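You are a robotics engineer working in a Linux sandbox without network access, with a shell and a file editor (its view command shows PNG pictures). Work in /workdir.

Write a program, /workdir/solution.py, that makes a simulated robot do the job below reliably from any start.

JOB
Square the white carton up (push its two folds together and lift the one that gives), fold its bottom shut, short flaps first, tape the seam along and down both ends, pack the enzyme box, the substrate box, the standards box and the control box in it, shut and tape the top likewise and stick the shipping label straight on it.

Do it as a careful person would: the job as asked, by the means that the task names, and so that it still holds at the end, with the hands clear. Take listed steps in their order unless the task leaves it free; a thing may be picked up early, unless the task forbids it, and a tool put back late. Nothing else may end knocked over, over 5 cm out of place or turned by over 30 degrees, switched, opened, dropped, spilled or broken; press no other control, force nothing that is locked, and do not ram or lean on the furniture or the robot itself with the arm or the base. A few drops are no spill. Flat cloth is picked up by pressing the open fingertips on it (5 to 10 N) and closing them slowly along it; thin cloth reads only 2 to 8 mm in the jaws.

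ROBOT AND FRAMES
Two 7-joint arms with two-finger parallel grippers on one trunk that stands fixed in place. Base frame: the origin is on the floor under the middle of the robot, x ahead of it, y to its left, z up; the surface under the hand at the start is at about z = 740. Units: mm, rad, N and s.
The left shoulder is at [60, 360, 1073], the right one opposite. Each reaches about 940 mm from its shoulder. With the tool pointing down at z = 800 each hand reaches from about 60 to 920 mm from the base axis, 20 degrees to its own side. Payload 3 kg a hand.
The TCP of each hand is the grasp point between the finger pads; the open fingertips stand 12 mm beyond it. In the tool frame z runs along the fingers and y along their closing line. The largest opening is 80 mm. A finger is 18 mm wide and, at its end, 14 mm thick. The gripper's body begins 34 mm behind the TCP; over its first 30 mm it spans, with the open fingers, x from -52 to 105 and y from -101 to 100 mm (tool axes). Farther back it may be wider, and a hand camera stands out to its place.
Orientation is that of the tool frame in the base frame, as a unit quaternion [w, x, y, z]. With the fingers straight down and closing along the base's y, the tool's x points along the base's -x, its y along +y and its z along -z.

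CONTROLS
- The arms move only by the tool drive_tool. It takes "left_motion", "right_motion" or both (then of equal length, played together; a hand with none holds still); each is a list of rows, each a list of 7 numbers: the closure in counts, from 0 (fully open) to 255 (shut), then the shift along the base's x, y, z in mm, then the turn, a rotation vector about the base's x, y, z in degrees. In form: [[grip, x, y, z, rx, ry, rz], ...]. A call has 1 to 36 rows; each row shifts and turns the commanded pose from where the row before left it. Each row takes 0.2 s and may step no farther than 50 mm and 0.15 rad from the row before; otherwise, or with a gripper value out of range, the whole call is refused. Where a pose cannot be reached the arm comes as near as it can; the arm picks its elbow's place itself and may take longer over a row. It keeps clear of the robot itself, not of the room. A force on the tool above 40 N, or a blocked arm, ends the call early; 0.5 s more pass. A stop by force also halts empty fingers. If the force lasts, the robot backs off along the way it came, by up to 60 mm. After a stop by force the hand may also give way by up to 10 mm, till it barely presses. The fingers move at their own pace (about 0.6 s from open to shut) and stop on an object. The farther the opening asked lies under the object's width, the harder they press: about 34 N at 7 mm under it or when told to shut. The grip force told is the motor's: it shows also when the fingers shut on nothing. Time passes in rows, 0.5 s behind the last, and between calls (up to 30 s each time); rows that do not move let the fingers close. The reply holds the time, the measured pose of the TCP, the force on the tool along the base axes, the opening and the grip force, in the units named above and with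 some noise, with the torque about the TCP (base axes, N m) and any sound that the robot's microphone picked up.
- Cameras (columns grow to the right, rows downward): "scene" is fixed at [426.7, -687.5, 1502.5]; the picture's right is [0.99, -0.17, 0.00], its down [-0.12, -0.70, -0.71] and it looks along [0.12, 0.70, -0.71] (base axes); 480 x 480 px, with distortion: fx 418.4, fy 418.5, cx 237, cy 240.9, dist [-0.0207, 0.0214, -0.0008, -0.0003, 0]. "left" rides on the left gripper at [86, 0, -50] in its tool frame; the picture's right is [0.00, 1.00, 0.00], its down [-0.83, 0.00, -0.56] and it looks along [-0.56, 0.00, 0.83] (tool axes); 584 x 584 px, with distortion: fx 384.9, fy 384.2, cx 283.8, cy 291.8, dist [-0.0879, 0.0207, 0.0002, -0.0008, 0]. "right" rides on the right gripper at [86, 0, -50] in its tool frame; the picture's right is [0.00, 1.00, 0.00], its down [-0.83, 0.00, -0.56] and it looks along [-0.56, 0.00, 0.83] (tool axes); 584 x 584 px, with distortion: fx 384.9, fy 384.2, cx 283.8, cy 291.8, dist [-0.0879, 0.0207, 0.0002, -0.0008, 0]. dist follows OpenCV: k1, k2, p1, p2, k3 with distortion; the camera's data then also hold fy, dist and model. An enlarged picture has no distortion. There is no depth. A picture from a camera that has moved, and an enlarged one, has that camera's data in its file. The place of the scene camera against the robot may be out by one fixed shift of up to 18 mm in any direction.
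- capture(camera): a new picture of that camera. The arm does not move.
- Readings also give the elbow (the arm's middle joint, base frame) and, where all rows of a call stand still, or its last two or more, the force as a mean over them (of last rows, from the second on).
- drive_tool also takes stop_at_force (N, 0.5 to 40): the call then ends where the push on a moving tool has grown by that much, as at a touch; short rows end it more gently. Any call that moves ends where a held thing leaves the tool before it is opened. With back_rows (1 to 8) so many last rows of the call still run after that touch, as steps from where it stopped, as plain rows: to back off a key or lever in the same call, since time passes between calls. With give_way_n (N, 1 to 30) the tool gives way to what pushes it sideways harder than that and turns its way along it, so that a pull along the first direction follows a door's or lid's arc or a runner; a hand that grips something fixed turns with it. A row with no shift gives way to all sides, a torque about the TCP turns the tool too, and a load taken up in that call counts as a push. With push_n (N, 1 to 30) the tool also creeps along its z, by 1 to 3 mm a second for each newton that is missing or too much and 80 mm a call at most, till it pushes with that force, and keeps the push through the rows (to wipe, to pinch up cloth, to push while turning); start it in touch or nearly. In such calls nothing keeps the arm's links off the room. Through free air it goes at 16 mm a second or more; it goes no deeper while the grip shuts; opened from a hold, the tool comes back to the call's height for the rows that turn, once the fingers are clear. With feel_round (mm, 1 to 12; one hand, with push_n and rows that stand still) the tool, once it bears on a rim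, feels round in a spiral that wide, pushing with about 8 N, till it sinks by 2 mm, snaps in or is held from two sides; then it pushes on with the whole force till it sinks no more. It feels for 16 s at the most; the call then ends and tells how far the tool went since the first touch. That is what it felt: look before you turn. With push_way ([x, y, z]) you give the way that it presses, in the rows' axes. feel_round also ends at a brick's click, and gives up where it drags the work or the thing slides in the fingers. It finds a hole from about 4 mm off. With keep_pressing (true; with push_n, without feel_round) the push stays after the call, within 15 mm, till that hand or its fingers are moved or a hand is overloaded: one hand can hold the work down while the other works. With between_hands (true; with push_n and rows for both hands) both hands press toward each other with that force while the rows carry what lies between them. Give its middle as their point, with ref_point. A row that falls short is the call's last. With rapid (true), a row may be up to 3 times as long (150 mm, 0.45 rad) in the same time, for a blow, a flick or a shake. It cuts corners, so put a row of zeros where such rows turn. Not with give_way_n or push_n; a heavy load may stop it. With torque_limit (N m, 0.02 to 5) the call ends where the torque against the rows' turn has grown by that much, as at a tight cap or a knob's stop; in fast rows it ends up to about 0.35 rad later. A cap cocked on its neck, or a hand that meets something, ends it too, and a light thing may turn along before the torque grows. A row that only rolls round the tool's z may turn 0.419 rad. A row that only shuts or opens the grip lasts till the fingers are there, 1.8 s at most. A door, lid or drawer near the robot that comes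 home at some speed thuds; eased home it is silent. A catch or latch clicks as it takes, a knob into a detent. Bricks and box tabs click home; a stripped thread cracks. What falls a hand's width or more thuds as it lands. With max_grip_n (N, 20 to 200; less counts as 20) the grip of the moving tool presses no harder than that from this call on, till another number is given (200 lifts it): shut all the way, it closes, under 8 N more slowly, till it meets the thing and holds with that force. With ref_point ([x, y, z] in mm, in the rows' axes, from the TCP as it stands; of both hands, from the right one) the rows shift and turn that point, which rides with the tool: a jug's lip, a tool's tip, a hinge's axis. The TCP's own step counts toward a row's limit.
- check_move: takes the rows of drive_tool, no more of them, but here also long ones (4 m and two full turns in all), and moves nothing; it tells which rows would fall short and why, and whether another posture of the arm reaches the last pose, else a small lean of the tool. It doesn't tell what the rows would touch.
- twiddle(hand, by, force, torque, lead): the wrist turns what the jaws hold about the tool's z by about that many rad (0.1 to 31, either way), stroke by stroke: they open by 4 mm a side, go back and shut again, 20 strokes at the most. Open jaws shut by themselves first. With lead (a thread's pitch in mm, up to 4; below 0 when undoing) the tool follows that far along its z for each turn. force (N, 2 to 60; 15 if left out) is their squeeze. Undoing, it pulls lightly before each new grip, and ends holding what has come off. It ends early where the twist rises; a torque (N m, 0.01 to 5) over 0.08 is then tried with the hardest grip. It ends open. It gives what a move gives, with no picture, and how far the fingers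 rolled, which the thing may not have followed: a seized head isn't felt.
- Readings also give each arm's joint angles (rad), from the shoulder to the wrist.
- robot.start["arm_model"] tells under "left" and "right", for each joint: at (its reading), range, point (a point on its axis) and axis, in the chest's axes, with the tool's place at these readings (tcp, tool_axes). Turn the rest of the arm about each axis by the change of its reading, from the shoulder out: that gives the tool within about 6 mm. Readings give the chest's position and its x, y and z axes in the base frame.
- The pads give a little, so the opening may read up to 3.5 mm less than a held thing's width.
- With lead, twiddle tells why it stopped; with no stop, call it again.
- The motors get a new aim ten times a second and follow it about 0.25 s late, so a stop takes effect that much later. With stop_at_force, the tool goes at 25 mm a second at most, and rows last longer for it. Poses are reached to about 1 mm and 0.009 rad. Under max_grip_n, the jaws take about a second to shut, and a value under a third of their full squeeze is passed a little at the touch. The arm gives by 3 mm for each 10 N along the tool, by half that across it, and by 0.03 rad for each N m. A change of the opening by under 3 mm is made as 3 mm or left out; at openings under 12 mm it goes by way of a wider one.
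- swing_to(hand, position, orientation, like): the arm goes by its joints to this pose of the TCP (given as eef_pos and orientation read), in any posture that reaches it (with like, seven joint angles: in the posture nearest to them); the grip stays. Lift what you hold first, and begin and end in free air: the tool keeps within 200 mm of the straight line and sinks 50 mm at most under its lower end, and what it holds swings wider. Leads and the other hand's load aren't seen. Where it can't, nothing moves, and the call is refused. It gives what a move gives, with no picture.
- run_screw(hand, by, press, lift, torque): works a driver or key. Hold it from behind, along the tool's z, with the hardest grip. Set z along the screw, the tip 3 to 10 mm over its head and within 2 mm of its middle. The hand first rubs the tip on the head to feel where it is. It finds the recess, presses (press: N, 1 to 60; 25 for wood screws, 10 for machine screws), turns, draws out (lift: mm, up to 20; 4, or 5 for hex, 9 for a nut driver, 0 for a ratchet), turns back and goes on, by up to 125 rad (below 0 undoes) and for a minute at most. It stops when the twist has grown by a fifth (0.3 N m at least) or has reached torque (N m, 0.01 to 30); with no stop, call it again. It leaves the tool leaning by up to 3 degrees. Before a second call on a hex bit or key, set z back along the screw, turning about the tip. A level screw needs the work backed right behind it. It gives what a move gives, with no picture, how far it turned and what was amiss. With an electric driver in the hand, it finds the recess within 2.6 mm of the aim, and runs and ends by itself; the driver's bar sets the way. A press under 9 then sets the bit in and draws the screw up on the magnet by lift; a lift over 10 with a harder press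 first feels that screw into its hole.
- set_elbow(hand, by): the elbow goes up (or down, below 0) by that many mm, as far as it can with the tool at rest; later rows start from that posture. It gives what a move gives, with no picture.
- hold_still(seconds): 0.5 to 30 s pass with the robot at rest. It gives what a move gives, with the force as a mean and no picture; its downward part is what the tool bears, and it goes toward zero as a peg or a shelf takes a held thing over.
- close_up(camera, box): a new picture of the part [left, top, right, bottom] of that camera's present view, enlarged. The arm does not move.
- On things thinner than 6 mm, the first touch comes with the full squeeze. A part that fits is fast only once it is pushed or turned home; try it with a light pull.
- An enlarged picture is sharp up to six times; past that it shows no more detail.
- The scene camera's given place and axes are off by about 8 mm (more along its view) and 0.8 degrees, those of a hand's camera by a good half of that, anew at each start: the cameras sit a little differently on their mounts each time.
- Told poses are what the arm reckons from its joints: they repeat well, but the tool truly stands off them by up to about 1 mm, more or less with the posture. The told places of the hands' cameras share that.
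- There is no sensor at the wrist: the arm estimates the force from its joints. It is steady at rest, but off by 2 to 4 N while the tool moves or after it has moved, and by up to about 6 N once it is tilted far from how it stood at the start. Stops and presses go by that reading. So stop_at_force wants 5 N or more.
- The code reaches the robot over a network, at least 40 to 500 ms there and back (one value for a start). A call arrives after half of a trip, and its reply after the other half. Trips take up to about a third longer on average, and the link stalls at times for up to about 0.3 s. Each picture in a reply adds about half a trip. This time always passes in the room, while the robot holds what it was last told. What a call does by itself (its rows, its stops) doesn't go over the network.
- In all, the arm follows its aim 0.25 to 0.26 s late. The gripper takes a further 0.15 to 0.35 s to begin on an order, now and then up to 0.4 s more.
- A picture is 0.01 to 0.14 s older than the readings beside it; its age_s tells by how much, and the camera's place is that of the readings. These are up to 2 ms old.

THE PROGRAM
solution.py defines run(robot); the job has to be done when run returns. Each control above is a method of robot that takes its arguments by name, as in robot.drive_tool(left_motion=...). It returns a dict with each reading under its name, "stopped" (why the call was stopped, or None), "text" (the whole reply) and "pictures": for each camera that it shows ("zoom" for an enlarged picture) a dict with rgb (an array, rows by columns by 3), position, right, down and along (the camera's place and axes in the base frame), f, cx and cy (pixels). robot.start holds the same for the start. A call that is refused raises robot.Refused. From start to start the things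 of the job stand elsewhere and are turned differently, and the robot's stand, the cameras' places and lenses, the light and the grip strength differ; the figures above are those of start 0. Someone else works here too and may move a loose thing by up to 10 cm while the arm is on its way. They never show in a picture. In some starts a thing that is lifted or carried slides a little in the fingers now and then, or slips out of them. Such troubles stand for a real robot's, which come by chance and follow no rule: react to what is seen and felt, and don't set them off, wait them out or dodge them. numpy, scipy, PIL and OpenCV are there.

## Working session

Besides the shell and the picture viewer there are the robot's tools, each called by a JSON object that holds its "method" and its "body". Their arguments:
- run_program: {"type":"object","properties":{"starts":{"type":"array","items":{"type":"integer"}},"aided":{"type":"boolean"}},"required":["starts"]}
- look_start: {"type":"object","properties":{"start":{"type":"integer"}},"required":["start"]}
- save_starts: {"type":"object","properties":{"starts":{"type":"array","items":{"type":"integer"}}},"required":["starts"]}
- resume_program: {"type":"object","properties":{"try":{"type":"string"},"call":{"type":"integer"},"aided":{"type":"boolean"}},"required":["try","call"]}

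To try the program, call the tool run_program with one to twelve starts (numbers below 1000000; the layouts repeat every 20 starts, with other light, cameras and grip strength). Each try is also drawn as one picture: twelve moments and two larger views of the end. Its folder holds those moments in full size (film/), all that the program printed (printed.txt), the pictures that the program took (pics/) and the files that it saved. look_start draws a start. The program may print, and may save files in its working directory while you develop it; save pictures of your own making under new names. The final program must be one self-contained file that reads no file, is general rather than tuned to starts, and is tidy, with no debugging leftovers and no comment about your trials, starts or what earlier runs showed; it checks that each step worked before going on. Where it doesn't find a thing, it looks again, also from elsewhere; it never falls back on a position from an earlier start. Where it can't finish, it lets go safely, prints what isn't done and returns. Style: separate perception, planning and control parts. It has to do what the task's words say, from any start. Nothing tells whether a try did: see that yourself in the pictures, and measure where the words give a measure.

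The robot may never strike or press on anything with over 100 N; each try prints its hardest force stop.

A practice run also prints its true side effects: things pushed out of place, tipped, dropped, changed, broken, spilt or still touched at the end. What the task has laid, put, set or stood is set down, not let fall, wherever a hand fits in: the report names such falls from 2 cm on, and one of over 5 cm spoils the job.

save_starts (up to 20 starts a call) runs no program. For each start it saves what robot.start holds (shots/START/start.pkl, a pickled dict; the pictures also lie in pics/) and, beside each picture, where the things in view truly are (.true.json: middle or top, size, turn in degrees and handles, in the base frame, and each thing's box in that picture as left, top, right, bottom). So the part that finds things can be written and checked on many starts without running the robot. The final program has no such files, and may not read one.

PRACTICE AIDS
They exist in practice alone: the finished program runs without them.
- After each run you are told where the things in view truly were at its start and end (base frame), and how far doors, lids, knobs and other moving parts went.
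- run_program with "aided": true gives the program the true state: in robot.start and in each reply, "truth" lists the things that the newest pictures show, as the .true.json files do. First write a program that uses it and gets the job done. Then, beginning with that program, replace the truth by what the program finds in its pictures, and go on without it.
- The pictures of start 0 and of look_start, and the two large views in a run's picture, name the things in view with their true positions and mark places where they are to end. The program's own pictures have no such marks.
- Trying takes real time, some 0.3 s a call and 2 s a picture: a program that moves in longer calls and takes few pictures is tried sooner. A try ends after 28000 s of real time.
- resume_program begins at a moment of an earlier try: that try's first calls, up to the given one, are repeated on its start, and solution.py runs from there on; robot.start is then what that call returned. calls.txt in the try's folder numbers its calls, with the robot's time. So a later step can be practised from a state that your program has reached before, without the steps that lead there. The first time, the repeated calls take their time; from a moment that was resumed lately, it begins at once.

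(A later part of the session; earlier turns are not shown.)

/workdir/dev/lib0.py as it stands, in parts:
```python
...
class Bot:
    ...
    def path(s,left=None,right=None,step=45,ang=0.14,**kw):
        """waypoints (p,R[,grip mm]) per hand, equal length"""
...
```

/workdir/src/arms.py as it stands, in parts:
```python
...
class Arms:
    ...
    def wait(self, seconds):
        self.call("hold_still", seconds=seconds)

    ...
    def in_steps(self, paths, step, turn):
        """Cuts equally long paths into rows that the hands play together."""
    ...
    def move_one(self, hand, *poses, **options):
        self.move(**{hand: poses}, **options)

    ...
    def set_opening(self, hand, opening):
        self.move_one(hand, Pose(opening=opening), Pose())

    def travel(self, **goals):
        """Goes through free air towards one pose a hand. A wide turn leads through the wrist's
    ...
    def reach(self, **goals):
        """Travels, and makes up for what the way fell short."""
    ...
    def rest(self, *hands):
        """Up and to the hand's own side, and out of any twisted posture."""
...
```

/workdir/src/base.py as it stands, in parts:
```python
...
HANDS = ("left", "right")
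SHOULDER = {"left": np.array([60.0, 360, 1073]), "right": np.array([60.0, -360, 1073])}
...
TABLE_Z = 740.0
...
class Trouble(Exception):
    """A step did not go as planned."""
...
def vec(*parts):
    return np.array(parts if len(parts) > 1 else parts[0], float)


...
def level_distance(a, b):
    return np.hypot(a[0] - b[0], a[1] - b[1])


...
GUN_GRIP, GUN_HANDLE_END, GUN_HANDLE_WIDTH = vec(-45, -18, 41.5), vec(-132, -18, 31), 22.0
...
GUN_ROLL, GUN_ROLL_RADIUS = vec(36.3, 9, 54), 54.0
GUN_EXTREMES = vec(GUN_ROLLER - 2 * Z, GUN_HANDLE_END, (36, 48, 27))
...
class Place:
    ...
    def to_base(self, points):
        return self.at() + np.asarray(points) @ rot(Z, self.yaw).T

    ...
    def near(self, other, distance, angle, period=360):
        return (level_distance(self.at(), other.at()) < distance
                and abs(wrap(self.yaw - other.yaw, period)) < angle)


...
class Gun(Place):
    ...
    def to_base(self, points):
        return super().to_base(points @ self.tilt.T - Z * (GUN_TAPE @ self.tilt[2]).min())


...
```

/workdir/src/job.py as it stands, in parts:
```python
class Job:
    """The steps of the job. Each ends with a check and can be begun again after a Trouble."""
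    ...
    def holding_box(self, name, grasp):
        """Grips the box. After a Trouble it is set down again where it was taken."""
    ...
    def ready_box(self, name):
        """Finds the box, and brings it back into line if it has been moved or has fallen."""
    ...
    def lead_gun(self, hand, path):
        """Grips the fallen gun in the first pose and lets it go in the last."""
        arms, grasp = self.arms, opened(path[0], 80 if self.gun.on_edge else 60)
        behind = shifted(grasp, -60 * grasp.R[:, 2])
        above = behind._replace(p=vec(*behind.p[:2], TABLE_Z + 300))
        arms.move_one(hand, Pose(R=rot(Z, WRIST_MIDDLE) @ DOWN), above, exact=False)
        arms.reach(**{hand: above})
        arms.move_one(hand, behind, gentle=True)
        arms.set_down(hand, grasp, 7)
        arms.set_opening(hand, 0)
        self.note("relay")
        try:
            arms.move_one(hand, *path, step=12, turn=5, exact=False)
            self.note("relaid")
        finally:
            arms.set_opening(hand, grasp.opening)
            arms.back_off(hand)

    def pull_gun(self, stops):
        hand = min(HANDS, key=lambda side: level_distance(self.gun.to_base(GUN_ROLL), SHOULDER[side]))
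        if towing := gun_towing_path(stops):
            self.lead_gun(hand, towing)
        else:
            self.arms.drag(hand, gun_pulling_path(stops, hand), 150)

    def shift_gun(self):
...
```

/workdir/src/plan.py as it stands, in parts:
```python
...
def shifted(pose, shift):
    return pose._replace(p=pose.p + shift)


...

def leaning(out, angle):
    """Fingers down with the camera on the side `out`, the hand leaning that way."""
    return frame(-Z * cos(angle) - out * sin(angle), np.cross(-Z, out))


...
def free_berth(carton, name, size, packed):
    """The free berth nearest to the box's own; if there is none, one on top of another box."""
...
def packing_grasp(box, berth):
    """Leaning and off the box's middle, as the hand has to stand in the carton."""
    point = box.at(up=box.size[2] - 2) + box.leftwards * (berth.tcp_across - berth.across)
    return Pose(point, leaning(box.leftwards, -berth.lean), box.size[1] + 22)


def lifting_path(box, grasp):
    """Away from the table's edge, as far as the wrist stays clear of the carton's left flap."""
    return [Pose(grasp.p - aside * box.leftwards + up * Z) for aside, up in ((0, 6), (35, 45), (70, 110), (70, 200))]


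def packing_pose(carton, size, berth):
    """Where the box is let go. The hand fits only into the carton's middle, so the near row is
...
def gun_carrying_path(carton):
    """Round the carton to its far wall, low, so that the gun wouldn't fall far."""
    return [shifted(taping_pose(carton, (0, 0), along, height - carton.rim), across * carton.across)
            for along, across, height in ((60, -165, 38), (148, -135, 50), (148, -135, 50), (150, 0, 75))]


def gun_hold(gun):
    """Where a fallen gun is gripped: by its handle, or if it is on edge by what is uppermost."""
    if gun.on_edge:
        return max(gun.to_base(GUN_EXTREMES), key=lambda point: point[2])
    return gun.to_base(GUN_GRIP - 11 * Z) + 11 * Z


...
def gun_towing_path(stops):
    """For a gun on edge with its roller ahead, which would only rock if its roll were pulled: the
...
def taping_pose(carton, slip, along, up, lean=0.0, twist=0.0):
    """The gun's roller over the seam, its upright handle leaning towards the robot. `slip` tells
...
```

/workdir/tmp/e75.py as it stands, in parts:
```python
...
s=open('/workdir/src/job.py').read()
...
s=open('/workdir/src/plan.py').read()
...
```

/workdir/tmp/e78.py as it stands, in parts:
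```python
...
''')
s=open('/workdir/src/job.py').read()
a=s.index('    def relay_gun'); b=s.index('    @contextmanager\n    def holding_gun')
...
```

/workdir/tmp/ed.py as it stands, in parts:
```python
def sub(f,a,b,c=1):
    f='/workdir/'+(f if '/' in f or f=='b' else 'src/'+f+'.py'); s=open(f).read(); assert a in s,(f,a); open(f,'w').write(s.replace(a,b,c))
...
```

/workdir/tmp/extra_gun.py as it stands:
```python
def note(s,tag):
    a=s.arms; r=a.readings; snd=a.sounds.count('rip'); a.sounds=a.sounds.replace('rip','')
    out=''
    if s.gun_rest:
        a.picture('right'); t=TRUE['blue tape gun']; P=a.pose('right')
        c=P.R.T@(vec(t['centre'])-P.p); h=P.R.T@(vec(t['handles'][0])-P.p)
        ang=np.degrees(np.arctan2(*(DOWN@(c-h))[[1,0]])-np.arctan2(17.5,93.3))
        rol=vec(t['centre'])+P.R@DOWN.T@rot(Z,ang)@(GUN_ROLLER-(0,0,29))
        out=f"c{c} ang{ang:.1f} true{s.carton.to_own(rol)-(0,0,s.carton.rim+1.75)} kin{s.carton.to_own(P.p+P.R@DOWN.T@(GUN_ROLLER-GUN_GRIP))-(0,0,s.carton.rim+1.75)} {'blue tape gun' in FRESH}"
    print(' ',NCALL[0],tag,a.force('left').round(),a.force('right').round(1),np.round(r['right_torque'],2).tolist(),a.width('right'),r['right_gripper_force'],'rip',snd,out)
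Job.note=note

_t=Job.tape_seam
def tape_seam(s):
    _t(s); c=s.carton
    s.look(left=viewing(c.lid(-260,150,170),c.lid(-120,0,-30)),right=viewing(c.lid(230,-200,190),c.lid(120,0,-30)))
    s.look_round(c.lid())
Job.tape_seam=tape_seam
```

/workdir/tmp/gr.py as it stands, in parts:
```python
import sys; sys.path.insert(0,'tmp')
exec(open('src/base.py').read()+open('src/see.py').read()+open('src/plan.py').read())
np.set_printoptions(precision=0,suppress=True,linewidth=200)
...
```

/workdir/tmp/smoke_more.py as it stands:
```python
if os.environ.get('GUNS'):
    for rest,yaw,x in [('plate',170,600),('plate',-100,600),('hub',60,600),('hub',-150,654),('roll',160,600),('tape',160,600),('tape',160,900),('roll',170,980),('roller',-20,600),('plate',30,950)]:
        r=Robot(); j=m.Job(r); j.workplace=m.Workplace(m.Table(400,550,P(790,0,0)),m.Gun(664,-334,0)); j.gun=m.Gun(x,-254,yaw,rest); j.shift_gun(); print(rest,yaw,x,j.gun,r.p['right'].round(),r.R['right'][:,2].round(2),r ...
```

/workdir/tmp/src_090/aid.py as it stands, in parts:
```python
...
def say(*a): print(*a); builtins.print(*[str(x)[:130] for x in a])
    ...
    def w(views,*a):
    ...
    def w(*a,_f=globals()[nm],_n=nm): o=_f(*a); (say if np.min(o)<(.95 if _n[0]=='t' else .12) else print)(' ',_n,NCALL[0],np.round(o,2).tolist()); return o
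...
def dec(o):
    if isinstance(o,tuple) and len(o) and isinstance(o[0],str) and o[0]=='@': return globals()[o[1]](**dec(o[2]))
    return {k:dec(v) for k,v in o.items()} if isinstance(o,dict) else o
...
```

View /workdir/tmp/m1.jpg

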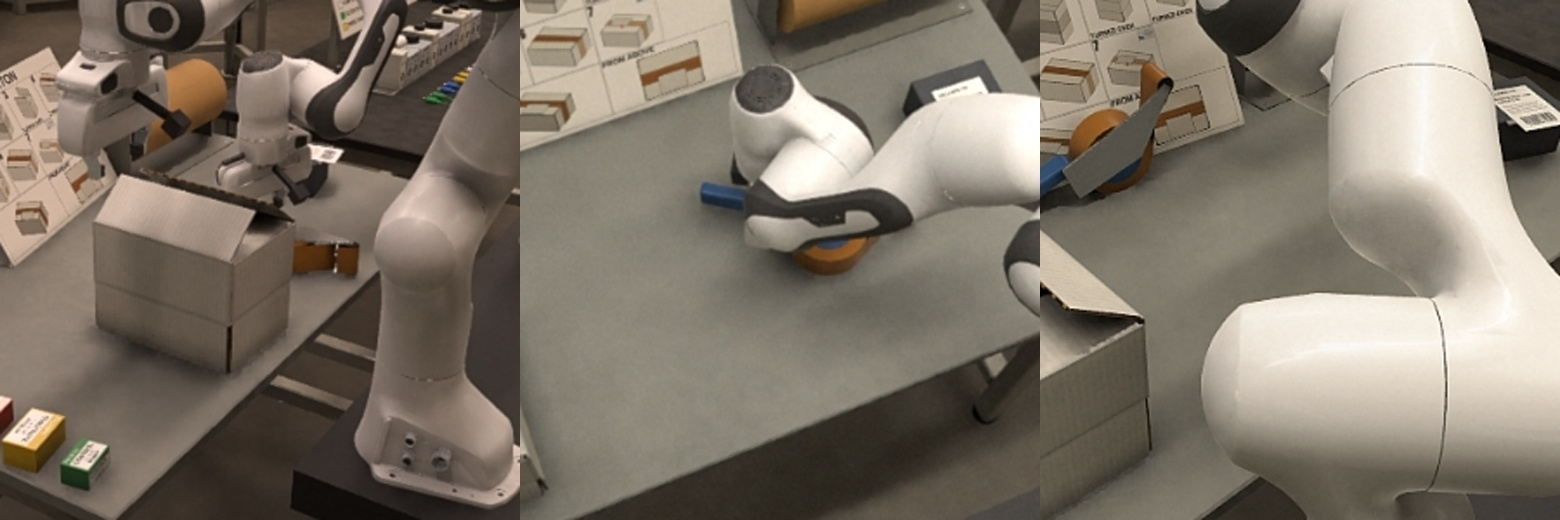

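```bash
cd /workdir; cp -r src tmp/src_092; python3 - <<'E'
import sys; sys.path.insert(0,'tmp')
from ed import *
sub('src/plan.py','''    """Where a fallen gun is gripped: by its handle, or if it is on edge by what is uppermost."""
    if gun.on_edge:
        return max(gun.to_base(GUN_EXTREMES), key=lambda point: point[2])
    return gun.to_base(GUN_GRIP - 11 * Z) + 11 * Z
''','''    """Where a fallen gun is gripped: by its handle, clear of the plate, or on edge by what is uppermost."""
    if gun.on_edge:
        return max(gun.to_base(GUN_EXTREMES), key=lambda point: point[2])
    return gun.to_base(GUN_GRIP - 20 * X * (gun.rest == "hub") - 11 * Z) + 11 * Z
''')
sub('src/job.py','''        arms.reach(**{hand: above})
        arms.move_one(hand, behind, gentle=True)''','''        arms.travel(**{hand: above})
        arms.move_one(hand, behind, gentle=True)''')
sub('src/job.py','''        hand = min(HANDS, key=lambda side: level_distance(self.gun.to_base(GUN_ROLL), SHOULDER[side]))
        if towing := gun_towing_path(stops):
            self.lead_gun(hand, towing)
        else:
''','''        if towing := gun_towing_path(stops):
            self.lead_gun(nearer_hand(towing[0].p - 250 * towing[0].R[:, 2]), towing)
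        else:
            hand = nearer_hand(self.gun.to_base(GUN_ROLL))
''')
sub('src/plan.py','''def leaning(out, angle):''','''def nearer_hand(point):
    return min(HANDS, key=lambda hand: level_distance(point, SHOULDER[hand]))


def leaning(out, angle):''')
E
cat tmp/ed.py; grep -n "min(HANDS" src/*.py; for r in 1 10 19 7; do ./p 092_start$r | grep -n "AGAIN\|^tape1" | head -5 | cut -c1-100; done; cat b
```

```text
def sub(f,a,b,c=1):
    f='/workdir/'+(f if '/' in f or f=='b' else 'src/'+f+'.py'); s=open(f).read(); assert a in s,(f,a); open(f,'w').write(s.replace(a,b,c))
def redef(f,name,new):
    """replace the def/class `name` (at any indent) by new text"""
    import re
    f='/workdir/src/'+f+'.py'; L=open(f).read().split('\n')
    i=next(k for k,l in enumerate(L) if re.match(r'\s*(def|class) '+name+r'\b',l)); ind=len(L[i])-len(L[i].lstrip())
    j=i+1
    while j<len(L) and (not L[j].strip() or len(L[j])-len(L[j].lstrip())>ind): j+=1
    while not L[j-1].strip(): j-=1
    L[i:j]=new.strip('\n').split('\n'); open(f,'w').write('\n'.join(L))
src/plan.py:23:    return min(HANDS, key=lambda hand: level_distance(point, SHOULDER[hand]))
42:tape1 153 367.6
50:AGAIN tape1 173 drop 1.01 [ 647.   56. 1139.].
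73:AGAIN tape1 354 row 9 (right hand): the force on the tool changed by as much as was asked
80:AGAIN tape1 385 row 9 (right hand): the force on the tool changed by as much as was asked
88:AGAIN tape1 417 row 9 (right hand): the force on the tool changed by as much as was asked
11:AGAIN park 27 the standards box isn't in the fingers.
49:tape1 159 383.3
56:AGAIN tape1 179 drop 0.08 [ 577. -235.  964.].
78:AGAIN tape1 314 drop 0.44 [680. -97. 976.].
103:AGAIN tape1 469 drop 0.88 [ 706.   49. 1081.].
42:tape1 152 408.8
50:AGAIN tape1 173 drop 0.94 [ 701.   42. 1120.].
68:AGAIN tape1 306 row 9 (right hand): the force on the tool changed by as much as was asked
75:AGAIN tape1 337 row 10 (right hand): the force on the tool changed by as much as was asked
82:AGAIN tape1 368 row 9 (right hand): the force on the tool changed by as much as was asked
16:AGAIN park 66 the enzyme box isn't in the fingers.
49:tape1 171 482.8
56:AGAIN tape1 192 drop 0.77 [ 639.   57. 1023.].
70:AGAIN tape1 238 drop 0.64 [636.  -2. 993.].
87:AGAIN tape1 284 drop 0.88 [ 638.   56. 1081.].
#!/usr/bin/env python3
"""./b [from RUN STEP [at CALL]] [upto STEP] [extra] | ./b final"""
import sys,pickle,base64,glob,json,re
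a=sys.argv[1:]; rd=lambda n:open(f'/workdir/src/{n}.py').read()
s=rd('base')+rd('see')+rd('plan')+rd('arms')+rd('job')
if 'final' not in a:
    s+=rd('aid'); FROM=None
    if 'from' in a:
        i=a.index('from'); d=glob.glob(f'/workdir/runs/{a[i+1]}*')[0] if '_' not in a[i+1] else '/workdir/runs/'+a[i+1]; m=pickle.load(open(d+'/log.pkl','rb'))['marks'][a[i+2]]
        if 'at' in a: m['call']=int(a[a.index('at')+1])
        FROM=(a[i+2],base64.b64encode(pickle.dumps(m)).decode()); print('resume',d.split('/')[-1],m['call'])
    s+=f"FROM={FROM!r}\nUPTO={a[a.index('upto')+1] if 'upto' in a else None!r}\n"
    if 'extra' in a: s+=rd('extra')
else:
    parts=['\n'.join(l for l in rd(n).split('\n') if not re.match(r'\s*(self\.note\(|STAT\b)',l)).strip('\n') for n in ('base','see','plan','arms','job')]
    s='\n\n\n'.join(parts)+'\n'
compile(s,'solution.py','exec'); open('/workdir/solution.py','w').write(s)
```

```bash
cd /workdir; sed -n 1,184p src/job.py; sed -n 608,775p src/job.py
```

```text
class Job:
    """The steps of the job. Each ends with a check and can be begun again after a Trouble."""

    def __init__(self, robot):
        self.arms = Arms(robot)
        self.mounts = {hand: np.zeros(6) for hand in HANDS}
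        self.workplace = self.tube = self.carton = self.gun = self.label = None
        self.boxes, self.packed = {}, {}
        self.retrying = False
        self.surveys = 0
        self.station = None         # of the gun's roller on the carton
        self.gun_slip = None        # while the gun is in the fingers
        self.label_grip = None      # once the label is in the fingers

    # ---- looking ----

    def view(self, hand):
        return View(self.arms.picture(hand), self.mounts[hand])

    def look(self, **poses):
        if self.label_grip:
            del poses["right"]
        self.arms.travel(**poses)
        return [self.view(hand) for hand in poses]

    def look_over_table(self):
        """Views of the whole table, from other places than last time."""
        poses = survey_poses(ahead=(0, -90, 40)[self.surveys % 3])
        self.surveys += 1
        self.arms.rise(*HANDS)
        views = [view for left, right in poses for view in self.look(left=left, right=right)]
        self.arms.rest(*HANDS)
        return views

    def look_round(self, middle, find):
        """Finds the carton in both hands' views, from other places if the first don't show it."""
        self.arms.rise(*HANDS)
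        views = self.look(**carton_view_poses(middle))
        self.arms.untwist()
        try:
            return find(views)
        except NotSeen:
            return find(self.look(**carton_view_poses(middle, other=True)))

    def track(self, place, hover, find):
        """Looks closely where a thing last was and follows it if it has been moved. If it isn't
        there, the whole table is searched."""
        table = self.workplace.table
        for _ in range(4):
            def nearby(points):
                return table.holds(points) & (np.linalg.norm(place.to_own(points)[..., :2], axis=-1) < 170)

            try:
                found = find(self.look(**hover(place)), nearby)
            except NotSeen:
                found = find(self.look_over_table(), table.holds)
            if found.near(place, 30, 181):
                return found
            place = found
        raise Trouble("a thing isn't found where it seemed to be")

    def locate_tube(self, **expected):
        tube = self.tube = replace(self.tube, **expected)
        middle = tube.at() + 85 * tube.wall_direction(tube.corner)
        self.tube = self.look_round(middle, lambda views: find_tube(views, tube))
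        return self.tube

    def locate_carton(self, guess=None, **expected):
        guess = replace(guess or self.carton, **expected)
        self.carton = self.look_round(guess.lid(up=-20), lambda views: find_carton(views, guess))
        return self.carton

    def find_loose_box(self, name, views, allowed):
        def beside_gun(points):
            return allowed(points) & (abs(self.gun.to_own(points)[..., :2]) > (200, 110)).any(-1)

        return find_box(views, name, beside_gun)

    def locate_box(self, name, R=None):
        def hover(box):
            if self.carton and sideways_pull(self.carton, box) is not None:
                return {"left": viewing(box.at(up=300) + 170 * self.carton.across, box.at())}
            return {"left": Pose(box.at(up=165), box_grasp(box, box.size).R if R is None else R, 80)}

        self.boxes[name] = self.track(self.boxes[name], hover, partial(self.find_loose_box, name))
        return self.boxes[name]

    def locate_gun(self):
        self.arms.rest(*HANDS)
        self.gun = self.track(self.gun, gun_view_poses, find_gun)
        self.arms.rest("left")
        return self.gun

    def locate_label(self):
        def hover(label):
            top = label.at(up=FEEDER_HEIGHT)
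            return {"right": viewing(top + (-90, 0, 260), top)}

        self.arms.rest(*HANDS)
        self.label = self.track(self.label, hover, find_label)
        return self.label

    def survey(self):
        views = self.look_over_table()
        self.mounts = fit_mounts([views[0::2], views[1::2]])
        views = [view.remounted(self.mounts[hand]) for view, hand in zip(views, itertools.cycle(HANDS))]
        table = find_table(views)
        self.gun = find_gun(views, table.holds)
        self.workplace = Workplace(table, self.gun)
        self.tube = search_tube(views, table)
        self.label = find_label(views, table.holds)
        self.boxes = {name: self.find_loose_box(name, views, table.holds) for name in BOX_SIZES}

    # ---- making room ----

    @contextmanager
    def holding_box(self, name, grasp):
        """Grips the box. After a Trouble it is set down again where it was taken."""
        arms = self.arms
        arms.reach(left=shifted(grasp, 50 * Z))
        arms.move_one("left", grasp, gentle=True)
        arms.set_opening("left", 0)
        try:
            if abs(arms.width("left") + 1.5 - self.boxes[name].size[1]) > 4:
                raise Trouble(f"the {name} box isn't in the fingers")
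            yield
        except Trouble:
            if arms.still_holds("left"):
                if level_distance(arms.aim["left"].p, grasp.p) > 10:
                    arms.rise("left")
                    arms.reach(left=Pose(grasp.p + 220 * Z, grasp.R))
                arms.set_down("left", shifted(grasp, Z), 15)
            arms.set_opening("left", grasp.opening)
            raise

    def slide_box(self, name, pull, lean=0):
        if pull is not None:
            box = self.boxes[name]
            self.arms.drag("left", box_sliding_path(box, pull, lean), 200 if lean else 115)
            self.boxes[name] = replace(box, x=box.x + pull[0], y=box.y + pull[1])
            self.locate_box(name)

    def park_boxes(self):
        arms = self.arms
        while move := next_parking_move(self.workplace, self.boxes):
            name, slot = move
            self.locate_box(name)
            if self.carton:
                self.slide_box(name, sideways_pull(self.carton, self.boxes[name]), 35)
            self.slide_box(name, forward_pull(self.workplace, self.tube, self.boxes, name))
            box = self.boxes[name]
            grasp, goal = box_grasp(box, box.size), box_grasp(slot, box.size)
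            with self.holding_box(name, grasp):
                arms.move_one("left", Pose(grasp.p + 55 * Z), Pose(goal.p + 55 * Z, goal.R), step=25)
                arms.set_down("left", shifted(goal, Z), 15)
            arms.set_opening("left", goal.opening)
            arms.shift("left", 130 * Z)
            self.boxes[name] = Box(slot.x, slot.y, slot.yaw, box.size)

    def lay_down(self, name):
        arms, box = self.arms, self.boxes[name]
        grasp, path = laying_down_path(box)
        with self.holding_box(name, grasp):
            arms.move_one("left", *path, Pose(), step=6)
        self.note("laid down")
        arms.set_opening("left", grasp.opening)
        arms.shift("left", 130 * Z)
        self.boxes[name] = replace(box, size=BOX_SIZES[name])

    def ready_box(self, name):
        """Finds the box, and brings it back into line if it has been moved or has fallen."""
        for _ in range(4):
            box = self.locate_box(name, leaning(rot(Z, 15) @ Y, -10))
            if not any(box.near(slot, 15, 15, 180) for slot in self.workplace.slots):
                self.park_boxes()
            elif box.on_end:
                self.lay_down(name)
            else:
                return box
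        raise Trouble(f"the {name} box doesn't lie ready")

    # ---- setting the carton up ----

    def turn_over(self):
        arms, carton, goal = self.arms, self.carton, self.workplace.standing
        if carton.rim == RIM_UPRIGHT:
            return
        start, end = carton.at(up=109), goal.at(up=80)
        high = (start + end) / 2 * (1, 1, 0) + (TABLE_Z + 185) * Z

        def both(middle, roll, gap):
            turn = (goal.yaw - carton.yaw) * roll / 180
            return [squeezing_pose(carton, side, middle, roll, gap, turn) for side in (1, -1)]

        left, right = both(start + 150 * Z, 0, 70)
        arms.rest(*HANDS)
        arms.reach(left=left, right=right)
        arms.move_both([both(start, 0, 25)], step=25)
        arms.move_both([both(start, 0, -3.5)], step=3)
        self.note("squeeze")
        way = np.transpose([start + 30 * Z, high, high, end + 25 * Z])
        try:
            arms.move_both([both(vec([np.interp(roll, (0, 40, 130, 180), part) for part in way]), roll, -3.5)
                            for roll in range(0, 181, 6)], step=15)
        except Trouble:
            arms.move_both([both(high, 90, -3.5), both(high, 0, -3.5), both(start, 0, -3.5)], step=15, exact=False)
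            raise
        self.carton = Carton(goal.x, goal.y, goal.yaw, RIM_UPRIGHT)
        with suppress(Trouble):
            arms.move_both([both(end - 0.5 * Z, 180, -3.5)] * 3, step=4)
        arms.move_both([both(end, 180, 10)], step=4)
        arms.move_both([both(end + 30 * Z, 180, 60)]
                       + [both(end + 220 * Z, roll, 120) for roll in (180, 120, 60, 0)], exact=False)
        self.locate_carton()

    # ---- packing ----

    def reach_over_carton(self, pose):
        """Above a pose in the carton, with the elbow up so that the forearm will clear the flaps."""
        self.arms.reach(left=pose._replace(p=vec(*pose.p[:2], TABLE_Z + 255)))
        self.arms.raise_left_elbow()
        self.note("above")

    def put_in(self, name):
        arms, carton, box = self.arms, self.carton, self.ready_box(name)
        berth = free_berth(carton, name, box.size, self.packed.values())
        grasp, goal = packing_grasp(box, berth), packing_pose(carton, box.size, berth)
        entry = shifted(goal, 35 * Z + (5, -6)[berth.row] * carton.along)
        arms.reach(left=shifted(grasp, 150 * Z))
        with self.holding_box(name, grasp):
            arms.move_one("left", *lifting_path(box, grasp), step=18)
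            self.reach_over_carton(entry)
            arms.move_one("left", shifted(entry, 25 * Z), step=15)
            arms.move_one("left", entry, shifted(goal, 22 * Z), step=5, gentle=True)
            arms.set_down("left", goal, 14)
        self.note(f"down {tuple(vars(berth).values())}")
        arms.set_opening("left", box.size[1] + (24, 12)[berth.row])
        arms.move_one("left", entry, step=8)
        arms.shift("left", 180 * Z, step=25)

    def lies_inside(self, name):
        self.locate_carton()
        self.arms.rest("right")
        views = [view for pose in inside_view_poses(self.carton) for view in self.look(left=pose)]
        try:
            self.packed[name] = find_box(views, name, self.carton.holds, 5)
        except NotSeen:
            return False
        self.boxes.pop(name, None)
        return True

    def pack(self, name):
        arms = self.arms
        if not (self.retrying and self.lies_inside(name)):
            arms.rest(*HANDS)
            self.put_in(name)
            if not self.lies_inside(name):
                raise Trouble(f"the {name} box isn't in the carton")
        for _ in range(3):
            path = nudging_path(self.carton, name, self.packed[name])
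            if path:
                self.reach_over_carton(path[0])
                arms.move_one("left", path[0], step=15)
                arms.move_one("left", *path, step=6, turn=4, gentle=True)
                arms.shift("left", 180 * Z, step=25)
                self.lies_inside(name)

    # ---- labelling ----

    def turn_for_label(self):
        arms, carton = self.arms, self.carton
        goal = replace(self.workplace.standing, yaw=LabelGrip.suited_to(self.label).carton_yaw)
        if carton.near(goal, 60, 15):
            return
        left, right = turning_poses(carton, 40)
        arms.rest(*HANDS)
        arms.move_both([(shifted(left, vec(0, 120, 100)), shifted(right, vec(0, -120, 100)))], exact=False)
        arms.reach(left=left, right=right)
        way = [carton.towards(goal, share) for share in np.linspace(0, 1, 25)]
        arms.move_both([turning_poses(carton, 5)], step=10)
        arms.move_both([turning_poses(carton, -4)], step=1.5)
        self.note("turning")
        arms.move_both([turning_poses(place, -4) for place in way] + [turning_poses(way[-1], up) for up in (-4, 20)], step=8)
        if not self.locate_carton(way[-1]).near(goal, 60, 15):
            raise Trouble("the carton didn't turn along")

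    def pinch_label(self):
        """The label's end sticks to the pad that bends it up, so the hand backs off as it closes."""
        arms, label = self.arms, self.locate_label()
        grip = replace(LabelGrip.suited_to(label), side=1 if self.carton.yaw > 40 else -1)
        start, *closing = grip.pinching_path(label)
        arms.move_one("right", Pose(vec(520, -420, TABLE_Z + 260), DOWN, start.opening), exact=False)
        arms.reach(right=shifted(start, 100 * Z))
        arms.move_one("right", shifted(start, 25 * Z - 8 * label.along), shifted(start, -8 * label.along), start, step=10)
        self.note("at label")
        self.label_grip = grip
        with suppress(Trouble):
            arms.move_one("right", *(pose for pose in closing for _ in range(2)))
        self.note("closing")
        arms.set_opening("right", 0)
        self.note("pinched")

    def peel_label(self):
        arms = self.arms
        if not self.label_grip:
            self.pinch_label()
            arms.shift("right", 35 * Z - 8 * self.label.along, step=3)
            arms.shift("right", 110 * Z + 30 * self.label.along, step=10, exact=False)
            self.note("peeled")
        else:
            arms.travel(right=shifted(self.label_grip.pinching_path(self.label)[-1], 145 * Z + 22 * self.label.along))
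        if label_lies_at([self.view("right")], self.label):
            self.label_grip = None
            raise Trouble("the label is still on the feeder")

    def stick_label(self):
        arms, carton, grip = self.arms, self.carton, self.label_grip
        arms.move_one("right", Pose(vec(580, arms.aim["right"].p[1] + 100, TABLE_Z + 300)),
                      grip.over(carton, -20, 170, 30), exact=False)
        arms.reach(right=grip.over(carton, -20, 100, 30))
        arms.wait(1)
        self.note("over")
        arms.move_one("right", *(grip.over(carton, *numbers) for numbers in ((-22, 84, 30), (-28, 76, 35), (-34, 63, 42))),
                      step=3, turn=2)
        self.note("draped")

        def press(along, up):
            return grip.pressing_pose(carton, along, up)

        arms.reach(left=shifted(press(90, 150), 100 * Y))
        arms.reach(left=press(75, 45))
        arms.move_one("left", press(47, 15), press(47, 4), step=4)
        # From here on the label sticks to the carton, so it has to be let go even after a stop.
        with suppress(Trouble):
            arms.move_both([(press(47, -3), grip.over(carton, -31, 58, 42))] * 3, step=3)
        self.note("pinned")
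        with suppress(Trouble):
            arms.set_opening("right", 16)
        arms.shift("right", -45 * carton.along, step=3)
        self.note("off")
        arms.shift("right", vec(0, -150, 100), exact=False)
        for along in (28, 10, -10, -28, -47):
            arms.shift("left", 18 * Z)
            arms.move_one("left", press(along, 15), press(along, -3), Pose(), step=5)
        self.note("pressed")
        arms.rest(*HANDS)
        arms.travel(**carton_view_poses(carton.lid()))
        if print_cover([self.view(hand) for hand in HANDS], carton, LABEL_ACROSS) < 0.05:
            raise Trouble("the label isn't on the carton")

    # ---- the whole ----
```

```bash
cd /workdir; sed -n 130,294p src/plan.py
```

```text
    @property
    def slots(self):
        """Where the boxes wait, clear of the work and turned as the packing hand needs them."""
        first = max(380, self.table.front + 50)
        return [Place(first + 84 * i, self.table.left - 52, 100) for i in range(len(BOX_SIZES))]


def footprint_gap(place, half_sizes, box):
    """The gap between a rectangle on the table and a box."""
    grid = np.linspace(-0.5, 0.5, 9)
    points = box.to_base([(u * box.size[0], v * box.size[1], 0) for u in grid for v in grid])
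    beyond = np.abs(place.to_own(points)[:, :2]) - half_sizes
    return np.min(np.linalg.norm(np.maximum(beyond, 0), axis=1) + np.minimum(beyond.max(1), 0))


def room_for(name, place, boxes):
    """The room left round a box and the fingers that hold it, were it put at this place."""
    length, width, _ = boxes[name].size
    return min((footprint_gap(place, half_sizes, box)
                for other, box in boxes.items() if other != name
                for half_sizes in ((length / 2, width / 2), (9, width / 2 + 24))), default=np.inf)


def next_parking_move(workplace, boxes):
    """The next box to move and where to; None once each lies in a slot."""
    def lies_in(box, slot):
        return box.near(slot, 8, 10, 180)

    waiting = [n for n, b in boxes.items() if not any(lies_in(b, s) for s in workplace.slots)]
    if not waiting:
        return None
    waiting.sort(key=lambda name: -boxes[name].y)
    for name in waiting:
        free = [slot for slot in workplace.slots if room_for(name, slot, boxes) > 4]
        if free:
            return name, min(free, key=lambda slot: abs(slot.x - boxes[name].x))
    aside = [replace(slot, y=slot.y - shift) for slot in workplace.slots for shift in (100, 140)]
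    return waiting[0], max(aside, key=lambda place: room_for(waiting[0], place, boxes))


def forward_pull(workplace, tube, boxes, name):
    """How a box has to be slid before the hand fits between it and what stands at the back of
    the table; None if it needn't be."""
    box = boxes[name]
    ahead = np.abs(vec(cos(box.yaw), sin(box.yaw)))
    limit = workplace.table.front + 495
    if box.y < workplace.table.left - 230:
        limit = min(limit, max(workplace.table.front + 425, box.x + ahead @ box.size[:2] / 2 + 55))
    excess = box.x + ahead @ (18, 101) - limit
    if excess <= 0:
        return None

    def room(pull):
        moved = replace(box, x=box.x + pull[0], y=box.y + pull[1])
        flat = Place(*tube.at(0, -85)[:2], tube.yaw)
        return min(25 - abs(pull[1]) / 100, room_for(name, moved, boxes),
                   footprint_gap(flat, (136, 205), moved))

    return max((vec(-1, aside, 0) * (excess + 6) for aside in np.linspace(-1, 1, 5)), key=room)


def sideways_pull(carton, box):
    """How a box has to be slid before the hand fits beside the open carton; None if it needn't be."""
    along, across, _ = carton.to_own(box.at())
    lacking = HALF_WIDTH + 175 - across
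    return (lacking + 25) * carton.across if abs(along) < HALF_LENGTH + 150 and across > 0 and lacking > 0 else None


def box_sliding_path(box, pull, lean):
    """Shut fingertips on the box. A leaning hand reaches under a flap."""
    out = unit(pull) if lean else -X
    on_top = press_pose(box.at(up=box.size[2]) + 4 * out, out, lean, 0)
    return [on_top, shifted(on_top, pull)]


def box_grasp(place, size):
    """Straight from above and across the box, with the wrist well within its range."""
    middle = heading(place.at() - SHOULDER["left"]) + 40
    yaw = middle + wrap(place.yaw - middle, 180)
    return Pose(place.at(up=size[2] - 5), rot(Z, yaw) @ DOWN, size[1] + 20)


def laying_down_path(box):
    """For a box on its end: the grasp, and the way on which it comes to lie on the same spot."""
    height, width, length = box.size
    end = Pose(box.at(up=height / 2 + 7) - box.leftwards * (length / 2 - 12), leaning(box.leftwards, -32))
    grasp = Pose(box.at(up=length - 12) + 6 * box.leftwards, leaning(box.leftwards, 40), width + 22)
    return grasp, [Pose(grasp.p + 8 * Z), shifted(end, 25 * Z), end]


@dataclass
class Berth:
    """A box's place in the carton: its row (0 is the near one), how far across, and how high."""
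    row: int
    across: float
    floor: float = 0.0

    @property
    def tcp_across(self):
        return np.interp(self.across, (-23, 39, 48), (0, 26, 30))

    @property
    def lean(self):
        """How far the hand leans to the right, so that its camera clears the left wall."""
        return np.interp(self.across, (-23, 39, 48), (22, 33, 35))


BERTHS = {"enzyme": Berth(0, -23), "substrate": Berth(0, 39), "standards": Berth(1, -25), "control": Berth(1, 48)}


def free_berth(carton, name, size, packed):
    """The free berth nearest to the box's own; if there is none, one on top of another box."""
    def is_free(berth):
        place = Place(*carton.at((-19 - size[1] / 2, 6)[berth.row], berth.across)[:2], carton.yaw)
        return all(footprint_gap(place, (size[1] / 2, size[0] / 2), box) > -1 for box in packed)

    own, leftmost = BERTHS[name], 82 - size[0] // 2
    berths = [Berth(row, across) for row in (own.row, 1 - own.row)
              for across in sorted(range(-25, leftmost + 1), key=lambda across: abs(across - own.across))]
    if free := next(filter(is_free, berths), None):
        return free
    under = min(packed, key=lambda box: abs(carton.to_own(box.at())[0] - 6))
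    return Berth(1, np.clip(carton.to_own(under.at())[1], -25, leftmost), under.size[2])


def packing_grasp(box, berth):
    """Leaning and off the box's middle, as the hand has to stand in the carton."""
    point = box.at(up=box.size[2] - 2) + box.leftwards * (berth.tcp_across - berth.across)
    return Pose(point, leaning(box.leftwards, -berth.lean), box.size[1] + 22)


def lifting_path(box, grasp):
    """Away from the table's edge, as far as the wrist stays clear of the carton's left flap."""
    return [Pose(grasp.p - aside * box.leftwards + up * Z) for aside, up in ((0, 6), (35, 45), (70, 110), (70, 200))]


def packing_pose(carton, size, berth):
    """Where the box is let go. The hand fits only into the carton's middle, so the near row is
    set down on an edge, leaning outwards, and settles as the fingers open."""
    _, width, height = size
    R = leaning(carton.across, -berth.lean)
    if berth.row == 1:
        return Pose(carton.at(6, berth.tcp_across, 2 + height + berth.floor), R)
    tip = rot(carton.across, 25)
    edge = carton.at(-21, berth.tcp_across, 4.5)
    return Pose(edge + tip @ (Z * (height - 2) - carton.along * width / 2), tip @ R)


def nudging_path(carton, name, box):
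    """Finger moves that push a box of the near row out of the way of the next, as far as is still needed."""
    def pose(along, across, up, lean, opening):
        return Pose(carton.at(along, across, up), leaning(carton.across, -lean), opening)

    far_side, left_side, _ = carton.to_own(box.to_base(CORNERS * box.size / 2)).max(0)
    across, lean, widest = (0, 20, 45) if BERTHS[name].across < 0 else (34, 36, 65)
    path = []
    if -widest / 2 < far_side < -11:
        path += [pose(4, across, 75, lean, 0)] * 3
        path += [pose(4, across, 40, lean, w) for w in (0, *range(15, widest + 1, 10), widest, 30)]
        path += [pose(4, across, 75, lean, 30)]
    if name == "enzyme" and far_side < -11 and -5 < left_side < 22:
        aside = [(36, 75, 36), (36, 75, 36), (36, 40, 36), (-2, 40, 19), (8, 40, 24), (8, 75, 24)]
        path += [pose(-6, *numbers, 70) for numbers in aside]
    return path
```

```bash
cd /workdir; cp src/extra.py tmp/extra_gun.py; cat > src/extra.py <<'E'

RNG=[None]; LEFT=[1]; DONE=set()
_aim=Job.aim_roller; _ready=Job.ready_gun; _put=Job.put_in
def rng(s):
    if RNG[0] is None: RNG[0]=np.random.default_rng(int(s.arms.robot.start['pictures']['scene']['rgb'].sum()))
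    return RNG[0]
def drop(s,tag,hand,w):
    a=s.arms; p=a.aim[hand].p
    with suppress(Trouble): a.set_opening(hand,w)
    a.wait(1); a.set_opening(hand,0)
    raise Trouble(f'drop {tag} {p.round()}')
def aim(s):
    a=s.arms
    if not LEFT[0] or s.now!='tape2': return _aim(s)
    r=rng(s).uniform(.9,1.05); way=list(a.in_steps({'right':[*gun_carrying_path(s.carton),taping_pose(s.carton,s.gun_slip,155,24)]},20,8))
    a.move_one('right',*[w['right'] for w in way[:1+int(r*len(way))]],step=21,exact=False); LEFT[0]-=1
    drop(s,round(r,2),'right',40)
def ready(s):
    c=NCALL[0]; n=len(LOG)
    try: _ready(s)
    finally:
        g=[dec(e['got']) for e in LOG[n:] if e['fn']=='find_gun' and 'got' in e]; o=[]
        for x in g:
            if not o or not x.near(o[-1],15,10): o.append(x)
        say(NCALL[0]-c,*[f'{x.x:.0f},{x.y:.0f},{x.yaw:.0f}{x.rest[:4]}' for x in o])
def put(s,name):
    if name in DONE or DONE.add(name) or rng(s).uniform()>.55: return _put(s,name)
    a,carton,box=s.arms,s.carton,s.ready_box(name)
    berth=free_berth(carton,name,box.size,s.packed.values()); grasp,goal=packing_grasp(box,berth),packing_pose(carton,box.size,berth)
    entry=shifted(goal,35*Z+(5,-6)[berth.row]*carton.along)
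    a.reach(left=shifted(grasp,150*Z))
    with s.holding_box(name,grasp):
        way=list(a.in_steps({'left':[*lifting_path(box,grasp),entry._replace(p=vec(*entry.p[:2],TABLE_Z+255))]},18,8)); r=rng(s).uniform(.1,1)
        a.move_one('left',*[w['left'] for w in way[:1+int(r*len(way))]],step=19,exact=False)
        drop(s,round(r,2),'left',80)
Job.aim_roller=aim; Job.ready_gun=ready; Job.put_in=put
E
./b && python3 tmp/smoke.py 2>&1 | tail -5; GUNS=1 python3 tmp/smoke.py 2>&1 | tail -3; ./b extra
```

```text
smoke ok 557
roller -20 600 Gun(x=560, y=-254, yaw=0, rest='plate', rock=0.0) [ 601. -206.  871.] [-0.1 -0.7 -0.7] 10
plate 30 950 Gun(x=560, y=np.int64(-254), yaw=30, rest='plate', rock=0.0) [ 563. -231.  953.] [ 0.4  0.  -0.9] 13
smoke ok 557
```

{"method": "run_program", "body": {"starts": [77,78,79,80,81,82,83,84,85,86,87,88], "aided": true}}

```text
start 77: the program ran to its end; ended at 2313 s after 867 calls; force stops 0; side effects: none; picture: runs/093_start77/film.png
truly, at the start (base frame, mm): white carton middle [576.0, 72.0, 742.0], turned -106.0 degrees; enzyme box middle [745.0, 268.0, 758.0], turned 99.0 degrees; white carton inside top [534.0, 85.0, 828.0], turned -106.0 degrees; substrate box middle [609.0, 460.0, 759.0], turned 34.0 degrees; standards box middle [744.0, 433.0, 757.0], turned -77.0 degrees; control box middle [664.0, 315.0, 756.0], turned 9.0 degrees; shipping label middle [527.0, -496.0, 815.0], turned -91.0 degrees; white carton back bottom flap middle [438.0, -64.0, 752.0], turned to 0.0 degrees (shut 90.0, open 0.0); white carton back wall middle [528.0, -91.0, 752.0], turned to 178.0 degrees (shut 90.0, open 0.0); white carton back top flap middle [618.0, -117.0, 752.0], turned to 0.0 degrees (shut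 90.0, open 0.0); white carton front bottom flap middle [486.0, 99.0, 742.0], turned to 0.0 degrees (shut 90.0, open 0.0); white carton left bottom flap middle [500.0, 131.0, 749.0], turned to 0.0 degrees (shut 90.0, open 0.0); white carton left wall middle [586.0, 106.0, 749.0], turned to 2.0 degrees (shut 90.0, open 0.0); white carton front top flap middle [666.0, 46.0, 742.0], turned to 0.0 degrees (shut 90.0, open 0.0); white carton left top flap middle [673.0, 81.0, 749.0], turned to 0.0 degrees (shut 90.0, open 0.0); blue tape gun middle [622.0, -318.0, 769.0], turned -3.0 degrees
truly, at the end (base frame, mm): white carton middle [453.0, 77.0, 792.0], turned 78.0 degrees; shipping label middle [498.0, 74.0, 845.0], turned -11.0 degrees; label feeder middle [553.0, -496.0, 777.0], turned -91.0 degrees; blue tape gun middle [624.0, -323.0, 769.0], turned -4.0 degrees; white carton right top flap middle [555.0, 138.0, 839.0], turned to 90.0 degrees (shut 90.0, open 0.0); white carton right wall middle [563.0, 181.0, 792.0], turned to 88.8 degrees (shut 90.0, open 0.0); white carton front top flap middle [495.0, 68.0, 843.0], turned to 90.3 degrees (shut 90.0, open 0.0)
truly, parts that move: white carton back bottom flap turns from 90 (shut) to 0 (open) degrees: 0 at the start, -85.7 to 90.3 on the way, 90 at the end; white carton back wall turns from 90 (shut) to 0 (open) degrees: 178 at the start, 45 to 178 on the way, 91.2 at the end; white carton back top flap turns from 90 (shut) to 0 (open) degrees: 0 at the start, -86 to 90.3 on the way, 90.1 at the end; white carton front bottom flap turns from 90 (shut) to 0 (open) degrees: 0 at the start, -86.2 to 90.3 on the way, 90 at the end; white carton left bottom flap turns from 90 (shut) to 0 (open) degrees: 0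 at the start, 0 to 153 on the way, 89.7 at the end; white carton left wall turns from 90 (shut) to 0 (open) degrees: 2 at the start, 2 to 135 on the way, 88.8 at the end; white carton front top flap turns from 90 (shut) to 0 (open) degrees: 0 at the start, -86.5 to 90.3 on the way, 90.3 at the end; white carton left top flap turns from 90 (shut) to 0 (open) degrees: 0 at the start, -36.3 to 121.1 on the way, 90 at the end
  off 159 tape1 find_carton {'x': -3.5}
AGAIN enzyme 285 drop 0.14 [453. 474. 832.].
AGAIN substrate 374 drop 0.49 [613. 366. 979.].
AGAIN tape2 567 drop 1.0 [ 721.   50. 1055.].
151 867,105,-180tape 633,-201,-180roll 580,-255,5plat 620,-318,-3plat
label [  5.   41.3 105. ] 0.6 [844.0, 845.0]

start 78: the program ran to its end; ended at 2169 s after 961 calls; force stops 0; side effects: none; picture: runs/093_start78/film.png
truly, at the start (base frame, mm): white carton middle [489.0, 163.0, 742.0], turned -87.0 degrees; enzyme box middle [667.0, 262.0, 758.0], turned 76.0 degrees; white carton inside top [444.0, 161.0, 828.0], turned -87.0 degrees; substrate box middle [551.0, 453.0, 759.0], turned 168.0 degrees; standards box middle [717.0, 26.0, 757.0], turned 63.0 degrees; control box middle [760.0, 227.0, 756.0], turned 70.0 degrees; shipping label middle [517.0, -406.0, 815.0], turned -64.0 degrees; white carton back wall middle [499.0, -6.0, 752.0], turned to 178.0 degrees (shut 90.0, open 0.0); white carton back bottom flap middle [405.0, -12.0, 752.0], turned to 0.0 degrees (shut 90.0, open 0.0); white carton back top flap middle [593.0, -1.0, 752.0], turned to 0.0 degrees (shut 90.0, open 0.0); blue tape gun middle [575.0, -188.0, 769.0], turned -15.0 degrees; white carton left wall middle [487.0, 198.0, 749.0], turned to 2.0 degrees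 (shut 90.0, open 0.0); white carton left top flap middle [577.0, 204.0, 749.0], turned to 0.0 degrees (shut 90.0, open 0.0); white carton front bottom flap middle [395.0, 158.0, 742.0], turned to 0.0 degrees (shut 90.0, open 0.0); white carton front top flap middle [583.0, 169.0, 742.0], turned to 0.0 degrees (shut 90.0, open 0.0); white carton left bottom flap middle [397.0, 193.0, 749.0], turned to 0.0 degrees (shut 90.0, open 0.0)
truly, at the end (base frame, mm): white carton middle [435.0, 75.0, 792.0], turned 78.0 degrees; shipping label middle [480.0, 72.0, 845.0], turned -12.0 degrees; label feeder middle [540.0, -395.0, 777.0], turned -64.0 degrees; white carton right top flap middle [536.0, 135.0, 839.0], turned to 90.5 degrees (shut 90.0, open 0.0); white carton right wall middle [544.0, 178.0, 792.0], turned to 89.3 degrees (shut 90.0, open 0.0); blue tape gun middle [575.0, -191.0, 769.0], turned -15.0 degrees; white carton front top flap middle [477.0, 66.0, 843.0], turned to 90.3 degrees (shut 90.0, open 0.0)
truly, parts that move: white carton back wall turns from 90 (shut) to 0 (open) degrees: 178 at the start, 45 to 178 on the way, 90.7 at the end; white carton back bottom flap turns from 90 (shut) to 0 (open) degrees: 0 at the start, -86.3 to 90.3 on the way, 90 at the end; white carton back top flap turns from 90 (shut) to 0 (open) degrees: 0 at the start, -85.6 to 90.3 on the way, 90.1 at the end; white carton left wall turns from 90 (shut) to 0 (open) degrees: 2 at the start, 2 to 135 on the way, 89.3 at the end; white carton left top flap turns from 90 (shut) to 0 (open) degrees: 0 at the start, -35.9 to 120.1 on the way, 90 at the end; white carton front bottom flap turns from 90 (shut) to 0 (open) degrees: 0 at the start, -86.1 to 90.3 on the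 way, 90 at the end; white carton front top flap turns from 90 (shut) to 0 (open) degrees: 0 at the start, -87.1 to 90.4 on the way, 90.3 at the end; white carton left bottom flap turns from 90 (shut) to 0 (open) degrees: 0 at the start, 0 to 151.5 on the way, 89.7 at the end
AGAIN short1 149 swing_to was refused: it found no way there
AGAIN enzyme 298 drop 0.58 [606. 366. 982.].
  off 340 enzyme find_box {'x': 3.5}
AGAIN substrate 403 the substrate box isn't in the fingers.
AGAIN standards 491 drop 0.73 [484. 245. 986.].
  off 600 control find_box {'x': 3.7}
AGAIN tape2 658 drop 0.97 [ 713.   45. 1055.].
  off 693 tape2 find_gun {'x': 4.4}
151 849,105,-167tape 638,-52,-166roll 583,-127,-3plat 575,-189,-15plat
label [  6.7  43.7 105. ] -0.4 [844.0, 845.0]

start 79: the program ran to its end; ended at 2255 s after 990 calls; force stops 0; side effects: none; picture: runs/093_start79/film.png
truly, at the start (base frame, mm): white carton middle [501.0, 270.0, 742.0], turned -109.0 degrees; enzyme box middle [416.0, 507.0, 758.0], turned 65.0 degrees; white carton inside top [458.0, 285.0, 828.0], turned -109.0 degrees; substrate box middle [728.0, 378.0, 759.0], turned 134.0 degrees; standards box middle [660.0, 552.0, 757.0], turned 56.0 degrees; control box middle [555.0, 465.0, 756.0], turned 134.0 degrees; shipping label middle [519.0, -377.0, 815.0], turned -129.0 degrees; white carton back top flap middle [533.0, 79.0, 752.0], turned to 0.0 degrees (shut 90.0, open 0.0); white carton back wall middle [445.0, 110.0, 752.0], turned to 178.0 degrees (shut 90.0, open 0.0); white carton right top flap middle [518.0, 47.0, 745.0], turned to -0.0 degrees (shut 90.0, open 0.0); white carton right wall middle [433.0, 77.0, 745.0], turned to 2.0 degrees (shut 90.0, open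 0.0); white carton back bottom flap middle [356.0, 141.0, 752.0], turned to 0.0 degrees (shut 90.0, open 0.0); white carton right bottom flap middle [348.0, 106.0, 745.0], turned to -0.0 degrees (shut 90.0, open 0.0); white carton left bottom flap middle [427.0, 333.0, 749.0], turned to 0.0 degrees (shut 90.0, open 0.0); white carton front top flap middle [589.0, 240.0, 742.0], turned to 0.0 degrees (shut 90.0, open 0.0); white carton left top flap middle [597.0, 274.0, 749.0], turned to 0.0 degrees (shut 90.0, open 0.0)
truly, at the end (base frame, mm): white carton middle [504.0, 160.0, 792.0], turned -2.0 degrees; shipping label middle [510.0, 118.0, 845.0], turned -93.0 degrees; label feeder middle [539.0, -393.0, 777.0], turned -129.0 degrees; white carton front top flap middle [502.0, 117.0, 843.0], turned to 90.3 degrees (shut 90.0, open 0.0); blue tape gun middle [559.0, -205.0, 769.0], turned 2.0 degrees; white carton left top flap middle [426.0, 77.0, 839.0], turned to 90.0 degrees (shut 90.0, open 0.0); white carton right top flap middle [583.0, 70.0, 839.0], turned to 90.0 degrees (shut 90.0, open 0.0)
truly, parts that move: white carton back top flap turns from 90 (shut) to 0 (open) degrees: 0 at the start, -85.8 to 90.3 on the way, 90.1 at the end; white carton back wall turns from 90 (shut) to 0 (open) degrees: 178 at the start, 45 to 178 on the way, 92.2 at the end; white carton right top flap turns from 90 (shut) to 0 (open) degrees: -0 at the start, -0.2 to 151.6 on the way, 90 at the end; white carton right wall turns from 90 (shut) to 0 (open) degrees: 2 at the start, 2 to 135 on the way, 87.8 at the end; white carton back bottom flap turns from 90 (shut) to 0 (open) degrees: 0 at the start, -86.2 to 90.3 on the way, 90 at the end; white carton right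 bottom flap turns from 90 (shut) to 0 (open) degrees: -0 at the start, -0 to 150.1 on the way, 89.7 at the end; white carton left bottom flap turns from 90 (shut) to 0 (open) degrees: 0 at the start, 0 to 151.3 on the way, 89.7 at the end; white carton front top flap turns from 90 (shut) to 0 (open) degrees: 0 at the start, -86.2 to 90.3 on the way, 90.3 at the end
AGAIN tape1 169 row 7 (right hand): the held thing left the tool
6 551,-201,-0plat
AGAIN substrate 355 drop 0.38 [478. 497. 977.].
AGAIN control 476 drop 0.76 [524. 249. 986.].
AGAIN tape2 623 drop 1.02 [ 689.   47. 1055.].
  off 713 tape2 find_gun {'y': 3.6}
228 854,4,118roll 745,12,77hub 564,-89,90hub 551,-120,-150hub 551,-126,5plat 557,-203,3plat
  roller_offset 884 [8 0] s0.92 92
label [  5.5  44.7 105. ] -1.3 [844.0, 845.0]

start 80: the program ran to its end; ended at 1761 s after 854 calls; force stops 8, the hardest at 46 N; side effects: kit carton left top is still touched; kit carton right top is still touched; kit enzyme was dropped, not set down; kit control was dropped, not set down; enzyme box was let fall 21 cm into its place; control box was let fall 17 cm into its place; picture: runs/093_start80/film.png
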